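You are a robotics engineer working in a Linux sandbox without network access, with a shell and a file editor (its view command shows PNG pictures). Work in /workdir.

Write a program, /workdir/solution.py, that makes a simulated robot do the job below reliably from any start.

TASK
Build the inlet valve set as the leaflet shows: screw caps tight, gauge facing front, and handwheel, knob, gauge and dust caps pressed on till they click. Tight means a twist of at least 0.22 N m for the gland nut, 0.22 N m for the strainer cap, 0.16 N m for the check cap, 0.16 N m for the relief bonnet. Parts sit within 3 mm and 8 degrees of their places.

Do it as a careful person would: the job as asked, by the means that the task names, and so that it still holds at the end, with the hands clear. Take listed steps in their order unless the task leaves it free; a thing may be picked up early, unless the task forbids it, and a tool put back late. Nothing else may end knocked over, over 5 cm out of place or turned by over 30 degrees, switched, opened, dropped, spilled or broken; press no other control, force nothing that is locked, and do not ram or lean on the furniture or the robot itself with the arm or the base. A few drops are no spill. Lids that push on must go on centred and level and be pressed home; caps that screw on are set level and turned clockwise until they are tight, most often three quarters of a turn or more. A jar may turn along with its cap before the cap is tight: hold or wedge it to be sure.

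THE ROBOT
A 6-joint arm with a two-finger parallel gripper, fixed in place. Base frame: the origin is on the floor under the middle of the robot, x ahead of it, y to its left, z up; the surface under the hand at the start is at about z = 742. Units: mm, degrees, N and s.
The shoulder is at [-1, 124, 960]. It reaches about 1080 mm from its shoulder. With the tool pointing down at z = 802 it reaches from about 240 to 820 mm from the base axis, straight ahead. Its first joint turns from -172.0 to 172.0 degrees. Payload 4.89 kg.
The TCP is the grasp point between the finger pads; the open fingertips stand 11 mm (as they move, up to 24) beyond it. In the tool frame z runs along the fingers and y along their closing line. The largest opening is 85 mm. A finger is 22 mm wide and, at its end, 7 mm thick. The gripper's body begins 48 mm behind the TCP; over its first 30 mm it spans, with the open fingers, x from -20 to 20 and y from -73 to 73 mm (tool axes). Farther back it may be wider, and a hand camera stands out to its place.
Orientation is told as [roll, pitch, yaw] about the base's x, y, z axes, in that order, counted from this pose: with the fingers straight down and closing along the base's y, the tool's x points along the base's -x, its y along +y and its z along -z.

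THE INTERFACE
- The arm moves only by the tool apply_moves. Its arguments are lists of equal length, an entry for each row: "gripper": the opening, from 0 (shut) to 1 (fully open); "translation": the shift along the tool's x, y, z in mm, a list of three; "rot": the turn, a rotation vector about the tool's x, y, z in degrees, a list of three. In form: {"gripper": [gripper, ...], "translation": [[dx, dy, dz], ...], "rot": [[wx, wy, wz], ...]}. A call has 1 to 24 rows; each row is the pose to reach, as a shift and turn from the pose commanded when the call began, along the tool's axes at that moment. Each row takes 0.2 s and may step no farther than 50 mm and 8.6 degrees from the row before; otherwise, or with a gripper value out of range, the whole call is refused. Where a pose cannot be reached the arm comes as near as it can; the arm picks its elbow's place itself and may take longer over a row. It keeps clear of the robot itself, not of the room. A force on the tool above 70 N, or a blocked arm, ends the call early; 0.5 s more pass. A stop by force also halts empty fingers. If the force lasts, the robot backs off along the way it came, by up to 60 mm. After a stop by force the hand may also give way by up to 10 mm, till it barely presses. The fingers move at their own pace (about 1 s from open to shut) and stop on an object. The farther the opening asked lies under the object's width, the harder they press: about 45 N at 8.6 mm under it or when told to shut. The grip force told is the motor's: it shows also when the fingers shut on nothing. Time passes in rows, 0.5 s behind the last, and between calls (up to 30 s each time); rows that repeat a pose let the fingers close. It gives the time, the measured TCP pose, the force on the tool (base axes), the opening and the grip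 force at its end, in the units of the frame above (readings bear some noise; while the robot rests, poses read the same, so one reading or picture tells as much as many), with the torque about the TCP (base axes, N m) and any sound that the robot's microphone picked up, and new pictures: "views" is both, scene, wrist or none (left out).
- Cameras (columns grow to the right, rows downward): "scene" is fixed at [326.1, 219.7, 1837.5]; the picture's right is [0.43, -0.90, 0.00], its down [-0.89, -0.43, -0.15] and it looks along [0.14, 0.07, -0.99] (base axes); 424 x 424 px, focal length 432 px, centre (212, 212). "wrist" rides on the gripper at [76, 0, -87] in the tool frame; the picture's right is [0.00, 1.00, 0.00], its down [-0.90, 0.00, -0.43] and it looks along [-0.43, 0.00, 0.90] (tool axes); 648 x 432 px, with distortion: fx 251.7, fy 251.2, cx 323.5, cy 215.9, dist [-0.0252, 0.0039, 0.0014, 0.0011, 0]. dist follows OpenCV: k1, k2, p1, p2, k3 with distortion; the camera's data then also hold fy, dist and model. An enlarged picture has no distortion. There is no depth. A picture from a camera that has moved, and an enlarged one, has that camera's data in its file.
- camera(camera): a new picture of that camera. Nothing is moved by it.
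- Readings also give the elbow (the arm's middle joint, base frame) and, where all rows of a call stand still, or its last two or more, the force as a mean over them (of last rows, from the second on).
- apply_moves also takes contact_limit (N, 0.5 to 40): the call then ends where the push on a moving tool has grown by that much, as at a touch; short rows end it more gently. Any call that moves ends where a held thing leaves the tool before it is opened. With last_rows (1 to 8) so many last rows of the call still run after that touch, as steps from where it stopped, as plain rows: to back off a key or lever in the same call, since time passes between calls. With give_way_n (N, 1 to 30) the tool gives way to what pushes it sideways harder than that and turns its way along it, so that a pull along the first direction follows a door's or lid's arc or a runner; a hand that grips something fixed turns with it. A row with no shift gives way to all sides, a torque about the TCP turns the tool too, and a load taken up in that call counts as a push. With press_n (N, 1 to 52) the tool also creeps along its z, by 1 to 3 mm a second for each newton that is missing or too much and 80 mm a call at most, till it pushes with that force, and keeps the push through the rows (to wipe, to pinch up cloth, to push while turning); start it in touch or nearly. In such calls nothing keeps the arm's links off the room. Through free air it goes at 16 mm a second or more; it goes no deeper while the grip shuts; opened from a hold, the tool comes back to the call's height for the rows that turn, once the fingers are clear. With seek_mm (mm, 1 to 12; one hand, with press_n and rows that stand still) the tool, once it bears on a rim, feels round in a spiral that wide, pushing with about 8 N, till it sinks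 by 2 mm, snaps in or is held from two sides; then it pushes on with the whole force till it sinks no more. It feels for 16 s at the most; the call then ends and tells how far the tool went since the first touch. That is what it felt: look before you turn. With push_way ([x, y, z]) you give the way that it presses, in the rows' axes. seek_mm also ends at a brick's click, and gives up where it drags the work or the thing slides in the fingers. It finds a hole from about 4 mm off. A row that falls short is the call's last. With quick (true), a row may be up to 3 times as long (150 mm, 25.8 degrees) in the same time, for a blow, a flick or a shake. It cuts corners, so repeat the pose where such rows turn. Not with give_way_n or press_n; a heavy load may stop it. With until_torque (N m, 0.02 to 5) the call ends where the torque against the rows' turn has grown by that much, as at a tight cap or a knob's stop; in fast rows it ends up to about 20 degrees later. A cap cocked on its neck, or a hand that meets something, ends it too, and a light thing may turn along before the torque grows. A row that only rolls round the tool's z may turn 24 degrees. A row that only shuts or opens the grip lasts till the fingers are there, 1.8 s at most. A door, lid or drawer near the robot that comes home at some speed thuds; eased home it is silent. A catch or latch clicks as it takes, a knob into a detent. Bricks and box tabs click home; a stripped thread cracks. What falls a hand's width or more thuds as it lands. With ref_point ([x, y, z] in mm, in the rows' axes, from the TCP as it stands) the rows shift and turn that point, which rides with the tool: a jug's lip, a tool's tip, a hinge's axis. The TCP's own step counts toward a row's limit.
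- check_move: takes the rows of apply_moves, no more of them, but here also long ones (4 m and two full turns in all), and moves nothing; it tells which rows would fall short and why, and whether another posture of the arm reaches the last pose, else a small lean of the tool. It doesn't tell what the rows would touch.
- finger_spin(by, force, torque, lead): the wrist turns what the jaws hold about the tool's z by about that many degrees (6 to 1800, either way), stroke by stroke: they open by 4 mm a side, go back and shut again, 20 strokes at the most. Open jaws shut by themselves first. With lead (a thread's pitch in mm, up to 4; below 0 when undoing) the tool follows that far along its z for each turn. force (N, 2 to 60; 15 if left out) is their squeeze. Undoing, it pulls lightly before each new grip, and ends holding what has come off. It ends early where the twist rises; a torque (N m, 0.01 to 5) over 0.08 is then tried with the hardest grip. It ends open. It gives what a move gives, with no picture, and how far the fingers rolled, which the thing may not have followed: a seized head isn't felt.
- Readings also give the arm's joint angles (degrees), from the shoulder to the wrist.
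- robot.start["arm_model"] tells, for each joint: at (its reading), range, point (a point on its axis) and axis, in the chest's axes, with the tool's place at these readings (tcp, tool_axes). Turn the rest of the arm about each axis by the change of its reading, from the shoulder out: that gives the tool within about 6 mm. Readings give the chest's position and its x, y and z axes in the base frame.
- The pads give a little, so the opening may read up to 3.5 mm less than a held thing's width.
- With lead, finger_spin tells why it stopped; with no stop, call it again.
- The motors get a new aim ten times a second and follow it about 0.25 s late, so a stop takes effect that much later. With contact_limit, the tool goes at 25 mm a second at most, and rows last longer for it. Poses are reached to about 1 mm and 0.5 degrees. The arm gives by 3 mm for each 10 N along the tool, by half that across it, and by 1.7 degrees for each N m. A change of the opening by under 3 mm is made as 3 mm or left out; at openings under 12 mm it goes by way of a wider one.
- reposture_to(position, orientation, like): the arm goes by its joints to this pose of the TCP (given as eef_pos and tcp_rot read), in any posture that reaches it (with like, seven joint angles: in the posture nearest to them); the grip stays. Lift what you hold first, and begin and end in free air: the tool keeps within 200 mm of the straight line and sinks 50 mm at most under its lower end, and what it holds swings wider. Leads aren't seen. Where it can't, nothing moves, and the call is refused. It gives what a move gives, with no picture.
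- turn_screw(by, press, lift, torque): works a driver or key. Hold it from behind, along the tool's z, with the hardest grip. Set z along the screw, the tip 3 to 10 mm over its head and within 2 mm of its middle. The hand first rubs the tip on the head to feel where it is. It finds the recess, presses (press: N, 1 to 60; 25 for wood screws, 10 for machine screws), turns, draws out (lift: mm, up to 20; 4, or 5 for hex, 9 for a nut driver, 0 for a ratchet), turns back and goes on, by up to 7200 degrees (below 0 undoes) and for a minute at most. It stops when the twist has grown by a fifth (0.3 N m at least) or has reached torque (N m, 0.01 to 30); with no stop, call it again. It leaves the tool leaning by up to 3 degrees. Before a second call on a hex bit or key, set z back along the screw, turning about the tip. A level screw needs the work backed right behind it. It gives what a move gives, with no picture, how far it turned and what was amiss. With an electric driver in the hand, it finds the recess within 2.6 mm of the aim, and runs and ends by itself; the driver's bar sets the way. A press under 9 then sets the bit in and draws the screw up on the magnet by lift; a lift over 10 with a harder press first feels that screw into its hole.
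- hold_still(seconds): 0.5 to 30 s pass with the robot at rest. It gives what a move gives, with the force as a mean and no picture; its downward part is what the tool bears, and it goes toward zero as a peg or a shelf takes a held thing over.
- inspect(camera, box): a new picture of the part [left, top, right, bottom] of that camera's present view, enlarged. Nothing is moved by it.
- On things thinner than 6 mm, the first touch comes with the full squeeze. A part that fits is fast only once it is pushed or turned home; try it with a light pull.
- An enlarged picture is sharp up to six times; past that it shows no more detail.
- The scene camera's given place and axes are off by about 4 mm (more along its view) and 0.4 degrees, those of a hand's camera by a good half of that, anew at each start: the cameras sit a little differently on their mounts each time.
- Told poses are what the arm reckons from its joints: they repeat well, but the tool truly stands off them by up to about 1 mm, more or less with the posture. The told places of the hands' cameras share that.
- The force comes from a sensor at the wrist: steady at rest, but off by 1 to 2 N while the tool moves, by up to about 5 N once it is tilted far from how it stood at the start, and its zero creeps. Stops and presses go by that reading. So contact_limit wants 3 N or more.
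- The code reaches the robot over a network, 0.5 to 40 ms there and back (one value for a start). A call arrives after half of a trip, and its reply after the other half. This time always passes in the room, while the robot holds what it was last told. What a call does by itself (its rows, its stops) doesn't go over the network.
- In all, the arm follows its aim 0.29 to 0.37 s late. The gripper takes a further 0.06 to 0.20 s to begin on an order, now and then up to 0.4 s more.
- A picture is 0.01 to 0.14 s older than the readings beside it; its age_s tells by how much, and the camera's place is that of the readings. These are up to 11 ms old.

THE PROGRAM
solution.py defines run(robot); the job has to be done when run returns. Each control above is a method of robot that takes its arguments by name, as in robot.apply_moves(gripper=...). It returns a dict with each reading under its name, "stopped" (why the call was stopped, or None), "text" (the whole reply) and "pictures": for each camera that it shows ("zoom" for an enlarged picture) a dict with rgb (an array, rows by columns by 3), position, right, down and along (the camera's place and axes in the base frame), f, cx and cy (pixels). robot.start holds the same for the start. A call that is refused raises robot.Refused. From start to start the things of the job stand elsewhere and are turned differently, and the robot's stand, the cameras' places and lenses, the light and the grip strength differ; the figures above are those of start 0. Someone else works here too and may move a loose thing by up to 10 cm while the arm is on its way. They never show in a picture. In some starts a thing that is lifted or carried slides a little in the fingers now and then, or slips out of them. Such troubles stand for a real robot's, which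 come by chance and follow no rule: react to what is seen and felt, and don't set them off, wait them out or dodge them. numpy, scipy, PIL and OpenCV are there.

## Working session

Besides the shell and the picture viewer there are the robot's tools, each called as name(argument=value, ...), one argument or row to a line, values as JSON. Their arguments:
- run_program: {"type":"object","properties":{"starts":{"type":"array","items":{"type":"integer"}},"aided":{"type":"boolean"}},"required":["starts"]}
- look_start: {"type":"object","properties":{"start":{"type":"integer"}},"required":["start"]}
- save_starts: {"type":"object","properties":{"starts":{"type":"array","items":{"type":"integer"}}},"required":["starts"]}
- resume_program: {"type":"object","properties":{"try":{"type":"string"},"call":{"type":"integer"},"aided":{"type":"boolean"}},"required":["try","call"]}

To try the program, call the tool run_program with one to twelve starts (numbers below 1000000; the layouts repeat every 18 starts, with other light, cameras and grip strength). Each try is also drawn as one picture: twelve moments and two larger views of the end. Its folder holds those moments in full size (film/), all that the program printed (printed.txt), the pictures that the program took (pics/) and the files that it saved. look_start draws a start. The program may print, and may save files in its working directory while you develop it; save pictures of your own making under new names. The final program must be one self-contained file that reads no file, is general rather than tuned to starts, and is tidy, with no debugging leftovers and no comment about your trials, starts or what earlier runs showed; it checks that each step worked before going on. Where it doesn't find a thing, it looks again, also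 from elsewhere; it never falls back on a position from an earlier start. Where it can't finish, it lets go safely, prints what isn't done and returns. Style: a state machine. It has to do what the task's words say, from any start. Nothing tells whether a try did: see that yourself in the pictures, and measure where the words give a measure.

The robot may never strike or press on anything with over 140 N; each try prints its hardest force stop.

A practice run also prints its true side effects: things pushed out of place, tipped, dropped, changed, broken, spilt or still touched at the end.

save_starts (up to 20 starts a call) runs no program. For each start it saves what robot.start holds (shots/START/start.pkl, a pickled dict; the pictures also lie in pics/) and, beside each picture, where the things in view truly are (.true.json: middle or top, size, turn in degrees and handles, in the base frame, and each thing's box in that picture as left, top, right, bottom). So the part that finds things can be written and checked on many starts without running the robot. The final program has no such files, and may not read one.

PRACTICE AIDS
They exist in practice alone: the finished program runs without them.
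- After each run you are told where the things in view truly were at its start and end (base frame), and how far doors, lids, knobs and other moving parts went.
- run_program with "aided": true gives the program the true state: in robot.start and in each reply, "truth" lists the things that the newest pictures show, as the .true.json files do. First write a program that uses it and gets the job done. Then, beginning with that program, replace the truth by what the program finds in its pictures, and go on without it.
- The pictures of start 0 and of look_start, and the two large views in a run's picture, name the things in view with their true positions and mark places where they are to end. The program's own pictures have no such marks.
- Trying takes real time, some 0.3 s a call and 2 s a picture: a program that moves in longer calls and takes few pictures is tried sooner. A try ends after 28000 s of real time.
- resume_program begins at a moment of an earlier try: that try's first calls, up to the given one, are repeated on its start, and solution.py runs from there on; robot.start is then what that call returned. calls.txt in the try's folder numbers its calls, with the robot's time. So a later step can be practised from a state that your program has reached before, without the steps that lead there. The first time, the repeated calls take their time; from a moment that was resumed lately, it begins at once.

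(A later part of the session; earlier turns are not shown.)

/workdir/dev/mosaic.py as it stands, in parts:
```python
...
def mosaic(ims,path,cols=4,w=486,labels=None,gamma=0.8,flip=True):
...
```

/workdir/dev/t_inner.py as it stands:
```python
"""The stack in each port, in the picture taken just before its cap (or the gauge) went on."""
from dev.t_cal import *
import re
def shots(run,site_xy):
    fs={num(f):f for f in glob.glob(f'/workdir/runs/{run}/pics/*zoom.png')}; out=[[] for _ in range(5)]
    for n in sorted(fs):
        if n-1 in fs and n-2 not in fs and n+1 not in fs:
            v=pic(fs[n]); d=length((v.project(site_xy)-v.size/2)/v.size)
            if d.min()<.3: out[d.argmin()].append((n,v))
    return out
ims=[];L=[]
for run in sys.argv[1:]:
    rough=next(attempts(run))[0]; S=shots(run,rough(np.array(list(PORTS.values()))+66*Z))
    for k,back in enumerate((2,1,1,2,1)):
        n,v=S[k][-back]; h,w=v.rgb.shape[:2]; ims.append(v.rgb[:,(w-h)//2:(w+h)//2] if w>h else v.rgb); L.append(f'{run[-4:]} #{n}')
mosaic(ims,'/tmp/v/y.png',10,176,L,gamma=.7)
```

View /tmp/v/y.png

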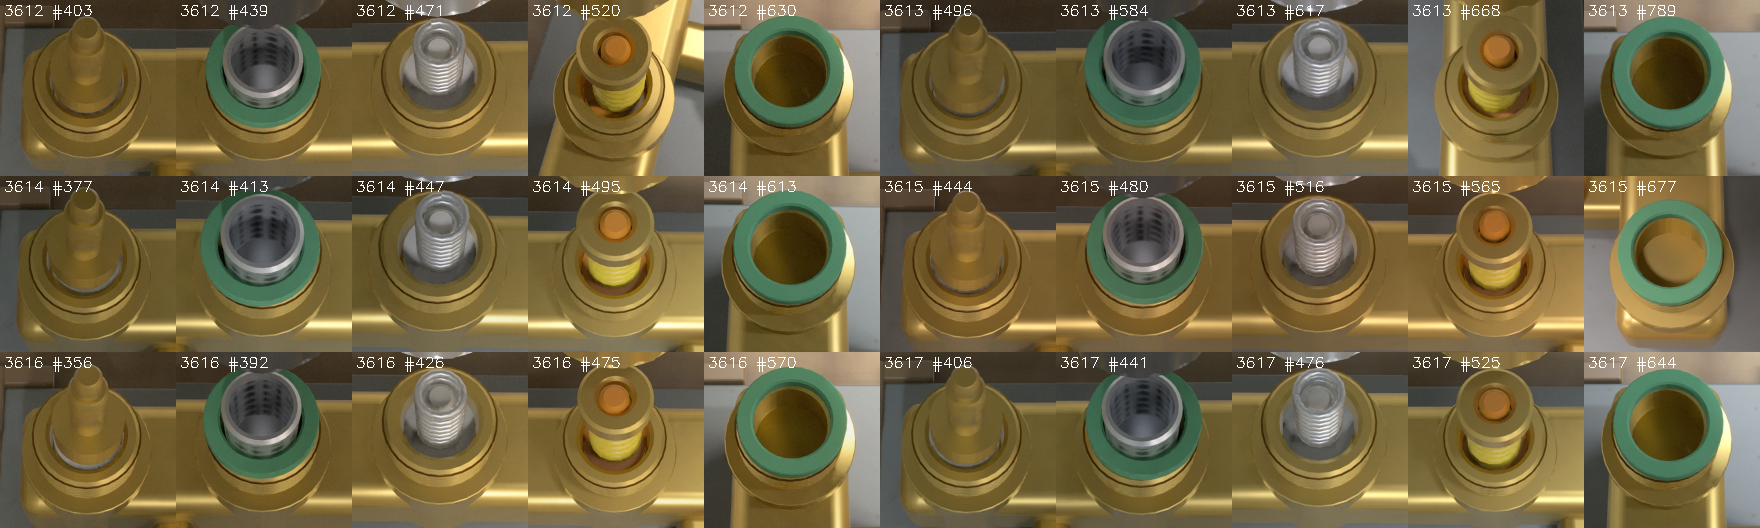

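run_program(
  starts=[3618,3619,3620,3621,3622,3623],
)

```text
start 3618: the program ran to its end; ended at 1532 s after 756 calls; force stops 0; side effects: none; picture: runs/052_start3618/film.png
truly, at the start (base frame, mm): seat bush middle [219.0, 510.0, 753.0], turned 3.0 degrees; tap spindle middle [367.0, 259.0, 753.0], turned 106.0 degrees; strainer basket middle [570.0, 296.0, 774.0], turned -130.0 degrees; fibre seal middle [449.0, 363.0, 768.0], turned -56.0 degrees; fibre seal middle [561.0, 197.0, 768.0], turned -56.0 degrees; check poppet middle [415.0, 508.0, 774.0], turned -102.0 degrees; check spring middle [637.0, 530.0, 771.0], turned -78.0 degrees; relief piston middle [615.0, -91.0, 752.0], turned 83.0 degrees; relief spring middle [529.0, 145.0, 773.0], turned -175.0 degrees; spring collar middle [744.0, 194.0, 770.0], turned -56.0 degrees; gland nut middle [379.0, 392.0, 771.0], turned -17.0 degrees; tap handwheel middle [436.0, 650.0, 764.0], turned -56.0 degrees; strainer cap middle [476.0, 592.0, 775.0], turned -56.0 degrees; check cap middle [518.0, 257.0, 776.0], turned -55.0 degrees; relief bonnet middle [571.0, -65.0, 763.0], turned 126.0 degrees; test knob middle [698.0, -6.0, 765.0], turned -56.0 degrees
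truly, at the end (base frame, mm): fibre seal middle [708.0, 257.0, 825.0], turned -56.0 degrees; gland nut middle [560.0, 476.0, 822.0], turned -33.0 degrees; tap handwheel middle [560.0, 477.0, 864.0], turned -56.0 degrees; strainer cap middle [597.0, 422.0, 827.0], turned -50.0 degrees; check cap middle [634.0, 367.0, 828.0], turned -49.0 degrees; relief bonnet middle [671.0, 312.0, 840.0], turned 49.0 degrees; test knob middle [671.0, 312.0, 871.0], turned -56.0 degrees; pressure gauge middle [708.0, 258.0, 852.0], turned -56.0 degrees; dust cap middle [541.0, 423.0, 808.0], turned -41.0 degrees; dust cap middle [652.0, 259.0, 808.0], turned -78.0 degrees; valve body middle [624.0, 360.0, 790.0], turned -56.0 degrees; valve kit board middle [584.0, 333.0, 760.0], turned -56.0 degrees; valve set leaflet middle [841.0, 466.0, 877.0], turned -53.0 degrees
strainer cap, INSERT: the part slipped out of the fingers
red dust cap, LOCATE: the part isn't where it was last seen
The valve set is built.

start 3619: the program ran to its end; ended at 1608 s after 818 calls; force stops 0; side effects: none; picture: runs/052_start3619/film.png
truly, at the start (base frame, mm): seat bush middle [492.0, 191.0, 768.0], turned -60.0 degrees; tap spindle middle [451.0, 299.0, 786.0], turned 68.0 degrees; strainer basket middle [464.0, 362.0, 777.0], turned -48.0 degrees; fibre seal middle [505.0, 282.0, 772.0], turned -53.0 degrees; fibre seal middle [624.0, 122.0, 772.0], turned -53.0 degrees; check poppet middle [459.0, 254.0, 777.0], turned -116.0 degrees; check spring middle [654.0, 473.0, 774.0], turned -77.0 degrees; relief piston middle [593.0, 158.0, 786.0], turned -129.0 degrees; relief spring middle [553.0, 124.0, 777.0], turned -80.0 degrees; spring collar middle [807.0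, 127.0, 773.0], turned -53.0 degrees; gland nut middle [319.0, 465.0, 775.0], turned -95.0 degrees; tap handwheel middle [478.0, 568.0, 767.0], turned -53.0 degrees; strainer cap middle [520.0, 512.0, 779.0], turned -53.0 degrees; check cap middle [539.0, 219.0, 780.0], turned -130.0 degrees; relief bonnet middle [596.0, -139.0, 766.0], turned -70.0 degrees; test knob middle [771.0, -75.0, 768.0], turned -53.0 degrees
truly, at the end (base frame, mm): fibre seal middle [768.0, 189.0, 829.0], turned -53.0 degrees; gland nut middle [610.0, 400.0, 826.0], turned -103.0 degrees; tap handwheel middle [611.0, 400.0, 867.0], turned -53.0 degrees; strainer cap middle [650.0, 347.0, 831.0], turned -46.0 degrees; check cap middle [689.0, 294.0, 832.0], turned -131.0 degrees; relief bonnet middle [729.0, 241.0, 844.0], turned -68.0 degrees; test knob middle [729.0, 241.0, 875.0], turned -53.0 degrees; pressure gauge middle [769.0, 189.0, 856.0], turned -53.0 degrees; dust cap middle [593.0, 346.0, 811.0], turned 110.0 degrees; dust cap middle [712.0, 187.0, 811.0], turned 170.0 degrees; valve body middle [680.0, 287.0, 793.0], turned -53.0 degrees; valve kit board middle [641.0, 259.0, 763.0], turned -53.0 degrees; valve set leaflet middle [861.0, 472.0, 881.0], turned -56.0 degrees
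check spring, INSERT: the part slipped out of the fingers
check spring, SET_DOWN: the part slipped out of the fingers
check spring, LOCATE: the part isn't where it was last seen
strainer cap, PICK: the part has moved
The valve set is built.

start 3620: the program ran to its end; ended at 1259 s after 593 calls; force stops 0; side effects: none; picture: runs/052_start3620/film.png
truly, at the start (base frame, mm): seat bush middle [341.0, 452.0, 752.0], turned -120.0 degrees; tap spindle middle [339.0, 234.0, 770.0], turned -71.0 degrees; strainer basket middle [666.0, 202.0, 773.0], turned -161.0 degrees; fibre seal middle [452.0, 159.0, 768.0], turned -77.0 degrees; fibre seal middle [496.0, -36.0, 768.0], turned -77.0 degrees; check poppet middle [506.0, 341.0, 773.0], turned 92.0 degrees; check spring middle [475.0, 283.0, 770.0], turned -16.0 degrees; relief piston middle [458.0, -108.0, 782.0], turned -52.0 degrees; relief spring middle [432.0, -163.0, 761.0], turned 33.0 degrees; spring collar middle [665.0, -106.0, 769.0], turned -77.0 degrees; gland nut middle [389.0, 131.0, 770.0], turned -46.0 degrees; tap handwheel middle [545.0, 431.0, 763.0], turned -77.0 degrees; strainer cap middle [560.0, 363.0, 775.0], turned -77.0 degrees; check cap middle [474.0, 62.0, 775.0], turned -77.0 degrees; relief bonnet middle [515.0, -94.0, 774.0], turned 163.0 degrees; test knob middle [549.0, -275.0, 764.0], turned -77.0 degrees
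truly, at the end (base frame, mm): fibre seal middle [654.0, -33.0, 825.0], turned -17.0 degrees; gland nut middle [597.0, 224.0, 822.0], turned -57.0 degrees; tap handwheel middle [598.0, 225.0, 863.0], turned -77.0 degrees; strainer cap middle [611.0, 160.0, 826.0], turned -80.0 degrees; check cap middle [626.0, 96.0, 827.0], turned -73.0 degrees; relief bonnet middle [640.0, 31.0, 840.0], turned 65.0 degrees; test knob middle [640.0, 31.0, 871.0], turned -77.0 degrees; pressure gauge middle [654.0, -33.0, 852.0], turned -77.0 degrees; dust cap middle [559.0, 182.0, 807.0], turned -143.0 degrees; dust cap middle [602.0, -11.0, 807.0], turned -81.0 degrees; valve body middle [614.0, 93.0, 789.0], turned -77.0 degrees; valve kit board middle [567.0, 82.0, 759.0], turned -77.0 degrees; valve set leaflet middle [903.0, 30.0, 877.0], turned -80.0 degrees
The valve set is built.

start 3621: the program ran to its end; ended at 1322 s after 600 calls; force stops 0; side effects: none; picture: runs/052_start3621/film.png
truly, at the start (base frame, mm): seat bush middle [315.0, 571.0, 748.0], turned -70.0 degrees; tap spindle middle [398.0, 381.0, 748.0], turned -71.0 degrees; strainer basket middle [767.0, 465.0, 769.0], turned 133.0 degrees; fibre seal middle [545.0, 395.0, 763.0], turned -54.0 degrees; fibre seal middle [663.0, 233.0, 763.0], turned -54.0 degrees; check poppet middle [499.0, 359.0, 769.0], turned 123.0 degrees; check spring middle [708.0, 559.0, 766.0], turned 99.0 degrees; relief piston middle [800.0, 176.0, 778.0], turned 61.0 degrees; relief spring middle [847.0, 135.0, 768.0], turned 95.0 degrees; spring collar middle [846.0, 237.0, 765.0], turned -54.0 degrees; gland nut middle [372.0, 478.0, 754.0], turned -70.0 degrees; tap handwheel middle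 [521.0, 681.0, 759.0], turned -54.0 degrees; strainer cap middle [563.0, 625.0, 770.0], turned -54.0 degrees; check cap middle [604.0, 314.0, 771.0], turned -54.0 degrees; relief bonnet middle [745.0, 219.0, 769.0], turned 22.0 degrees; test knob middle [807.0, 36.0, 760.0], turned -54.0 degrees
truly, at the end (base frame, mm): fibre seal middle [807.0, 299.0, 820.0], turned -54.0 degrees; gland nut middle [652.0, 512.0, 818.0], turned -74.0 degrees; tap handwheel middle [652.0, 512.0, 859.0], turned -54.0 degrees; strainer cap middle [691.0, 459.0, 822.0], turned -56.0 degrees; check cap middle [729.0, 406.0, 823.0], turned -49.0 degrees; relief bonnet middle [768.0, 352.0, 835.0], turned -42.0 degrees; test knob middle [768.0, 352.0, 866.0], turned -54.0 degrees; pressure gauge middle [807.0, 299.0, 848.0], turned -54.0 degrees; dust cap middle [634.0, 459.0, 803.0], turned -39.0 degrees; dust cap middle [751.0, 299.0, 803.0], turned -54.0 degrees; valve body middle [720.0, 399.0, 785.0], turned -54.0 degrees; valve kit board middle [681.0, 370.0, 755.0], turned -54.0 degrees; valve set leaflet middle [898.0, 600.0, 873.0], turned -52.0 degrees
The valve set is built.

start 3622: the program ran to its end; ended at 1415 s after 673 calls; force stops 0; side effects: none; picture: runs/052_start3622/film.png
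truly, at the start (base frame, mm): seat bush middle [361.0, 509.0, 750.0], turned -96.0 degrees; tap spindle middle [485.0, 516.0, 768.0], turned -36.0 degrees; strainer basket middle [550.0, 552.0, 759.0], turned 68.0 degrees; fibre seal middle [531.0, 390.0, 754.0], turned -53.0 degrees; fibre seal middle [651.0, 229.0, 754.0], turned -53.0 degrees; check poppet middle [530.0, 329.0, 759.0], turned -87.0 degrees; check spring middle [509.0, 473.0, 756.0], turned -169.0 degrees; relief piston middle [740.0, -45.0, 756.0], turned -166.0 degrees; relief spring middle [744.0, 198.0, 759.0], turned 161.0 degrees; spring collar middle [834.0, 235.0, 755.0], turned -53.0 degrees; gland nut middle [431.0, 371.0, 750.0], turned 18.0 degrees; tap handwheel middle [505.0, 676.0, 749.0], turned -53.0 degrees; strainer cap middle [547.0, 619.0, 761.0], turned -53.0 degrees; check cap middle [603.0, 289.0, 761.0], turned -134.0 degrees; relief bonnet middle [880.0, 61.0, 756.0], turned -53.0 degrees; test knob middle [798.0, 33.0, 750.0], turned -53.0 degrees
truly, at the end (base frame, mm): fibre seal middle [795.0, 296.0, 811.0], turned -53.0 degrees; gland nut middle [637.0, 508.0, 808.0], turned 6.0 degrees; tap handwheel middle [637.0, 508.0, 849.0], turned -53.0 degrees; strainer cap middle [677.0, 455.0, 812.0], turned -55.0 degrees; check cap middle [716.0, 402.0, 813.0], turned -133.0 degrees; relief bonnet middle [755.0, 349.0, 826.0], turned 110.0 degrees; test knob middle [755.0, 349.0, 857.0], turned -53.0 degrees; pressure gauge middle [795.0, 296.0, 838.0], turned -53.0 degrees; dust cap middle [620.0, 454.0, 793.0], turned -39.0 degrees; dust cap middle [738.0, 295.0, 793.0], turned -53.0 degrees; valve body middle [706.0, 395.0, 775.0], turned -53.0 degrees; valve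 kit board middle [668.0, 366.0, 745.0], turned -53.0 degrees; valve set leaflet middle [939.0, 511.0, 863.0], turned -48.0 degrees
strainer basket, INSERT: the part slipped out of the fingers
The valve set is built.

start 3623: the program ran to its end; ended at 1318 s after 623 calls; force stops 0; side effects: none; picture: runs/052_start3623/film.png
truly, at the start (base frame, mm): seat bush middle [419.0, 267.0, 763.0], turned 145.0 degrees; tap spindle middle [216.0, 397.0, 769.0], turned 1.0 degrees; strainer basket middle [386.0, 441.0, 772.0], turned 166.0 degrees; fibre seal middle [381.0, 385.0, 767.0], turned -38.0 degrees; fibre seal middle [538.0, 262.0, 767.0], turned -38.0 degrees; check poppet middle [415.0, 355.0, 772.0], turned 151.0 degrees; check spring middle [418.0, 414.0, 769.0], turned -42.0 degrees; relief piston middle [655.0, 93.0, 781.0], turned 126.0 degrees; relief spring middle [503.0, 236.0, 772.0], turned -64.0 degrees; spring collar middle [713.0, 316.0, 768.0], turned -38.0 degrees; gland nut middle [102.0, 492.0, 763.0], turned 143.0 degrees; tap handwheel middle [279.0, 653.0, 762.0], turned -38.0 degrees; strainer cap middle [334.0, 610.0, 774.0], turned -38.0 degrees; check cap middle [459.0, 323.0, 775.0], turned -38.0 degrees; relief bonnet middle [759.0, 192.0, 773.0], turned -35.0 degrees; test knob middle [725.0, 93.0, 763.0], turned -2.0 degrees
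truly, at the end (base frame, mm): fibre seal middle [659.0, 365.0, 824.0], turned -38.0 degrees; gland nut middle [451.0, 527.0, 821.0], turned 161.0 degrees; tap handwheel middle [451.0, 528.0, 862.0], turned -38.0 degrees; strainer cap middle [503.0, 487.0, 826.0], turned -40.0 degrees; check cap middle [555.0, 446.0, 827.0], turned -33.0 degrees; relief bonnet middle [607.0, 406.0, 839.0], turned -132.0 degrees; test knob middle [607.0, 406.0, 870.0], turned -2.0 degrees; pressure gauge middle [659.0, 365.0, 851.0], turned -38.0 degrees; dust cap middle [449.0, 471.0, 806.0], turned -23.0 degrees; dust cap middle [605.0, 349.0, 806.0], turned -37.0 degrees; valve body middle [548.0, 437.0, 788.0], turned -38.0 degrees; valve kit board middle [518.0, 398.0, 758.0], turned -38.0 degrees; valve set leaflet middle [699.0, 680.0, 876.0], turned -39.0 degrees
The valve set is built.
```

```bash
cd /workdir; md5sum solution.py runs/05[012]*/solution.py | cut -c1-32 | sort | uniq -c; ./py dev/t_inner.py $(ls runs | grep ^052)
cat runs/05[012]*/printed.txt | sed 's/^[^:]*: //' | sort | uniq -c; echo tries with slips: $(grep -l slipped runs/05[012]*/printed.txt | wc -l)
cat > /tmp/t7.py <<'E'
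from dev.lib import *
ims=[];L=[]
for d in sorted(glob.glob('runs/05[012]*')):
    im=cv2.imread(d+'/film.png')[600:880,660:1260,::-1]; ims.append(im.copy()); L.append(d[-4:])
mosaic(ims,'/tmp/v/e.png',3,600,L)
E
./py /tmp/t7.py; grep -n "#" solution.py | grep -iv "^.*# ---" | grep -i "start\b\|trial\|run\b\|earlier\|debug\|todo"; grep -n "print(" solution.py
```

```text
     19 2a76bb3be36244e1ed2b8064897c44df
     18 The valve set is built.
      1 the fingers didn't close on the part as expected
      2 the part has moved
      2 the part isn't where it was last seen
     13 the part slipped out of the fingers
tries with slips: 10
1697:                print(f"{self.part.name}, {state.name}: {trouble}")
1704:        print("Not done: " + ", ".join(undone) if undone else "The valve set is built.")
1838:                print(f"{part.name}: the {other.name} is in the way")
1851:        print(f"{part.name}: it lies in a nook")
```

View /tmp/v/y.png

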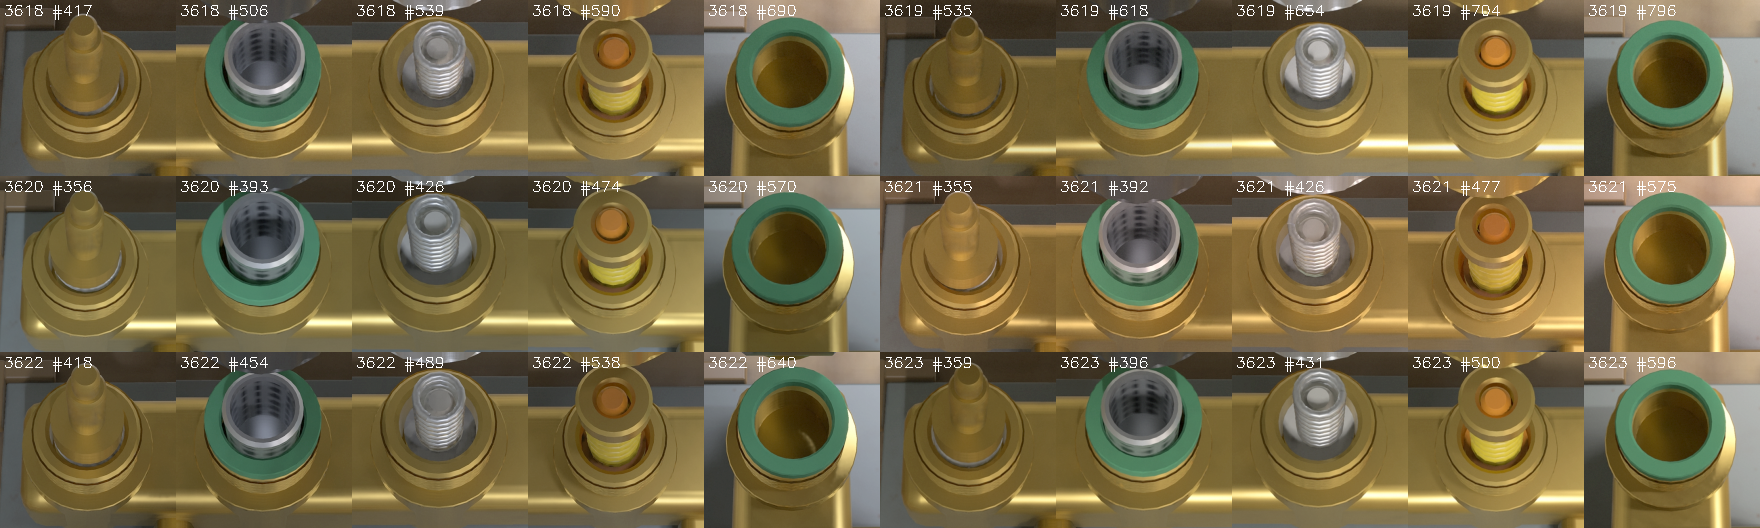

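View /tmp/v/e.png

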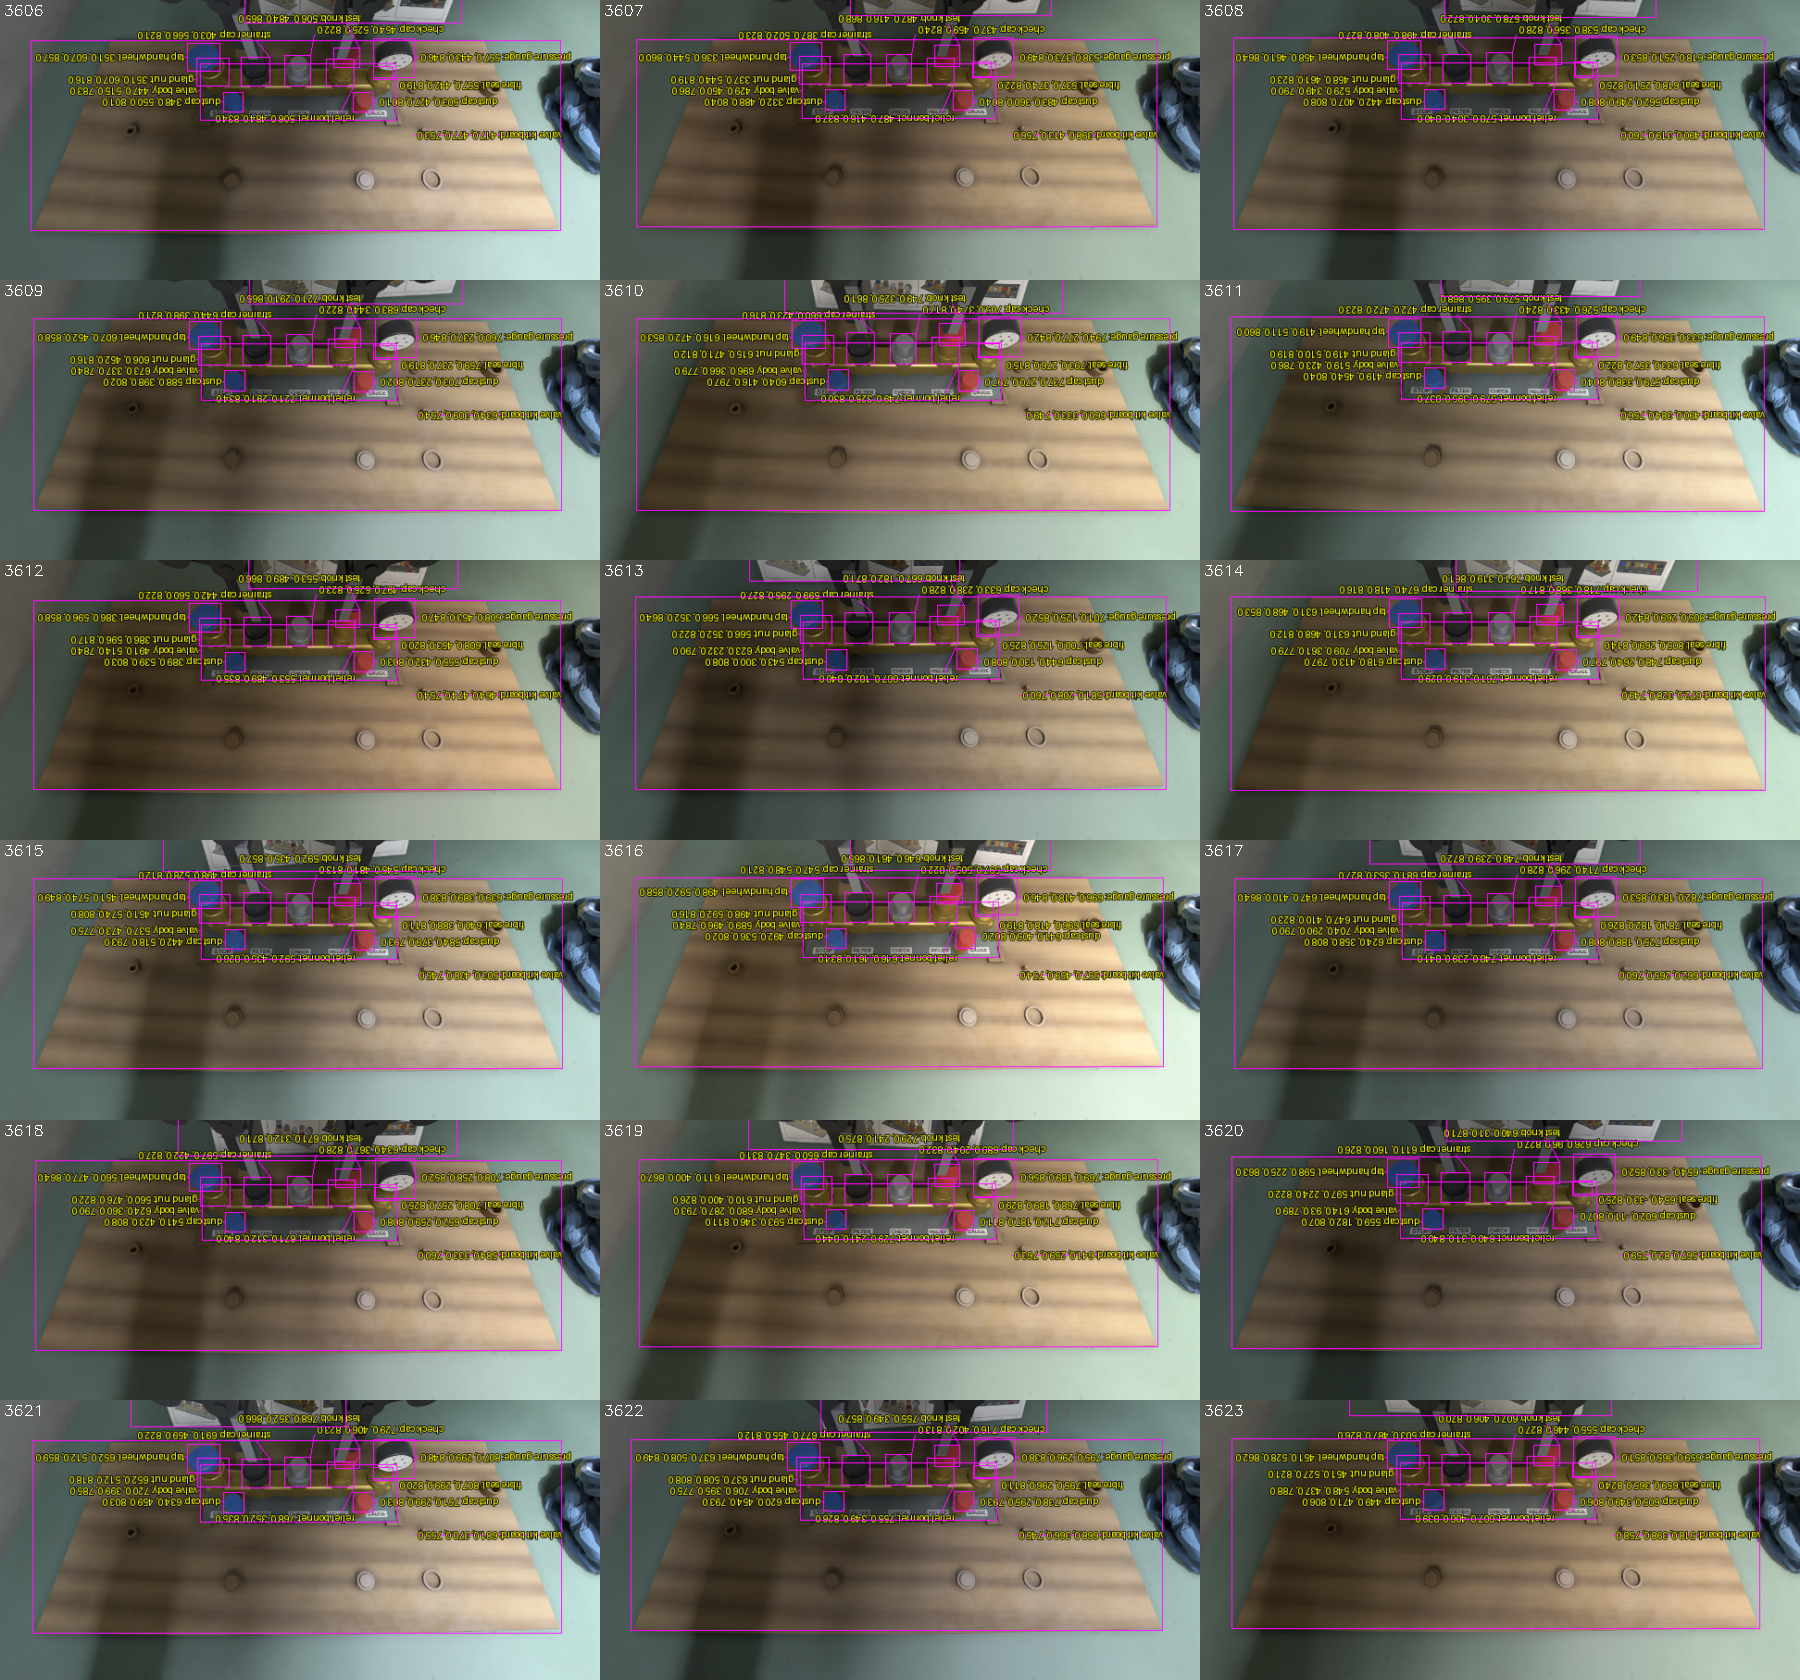

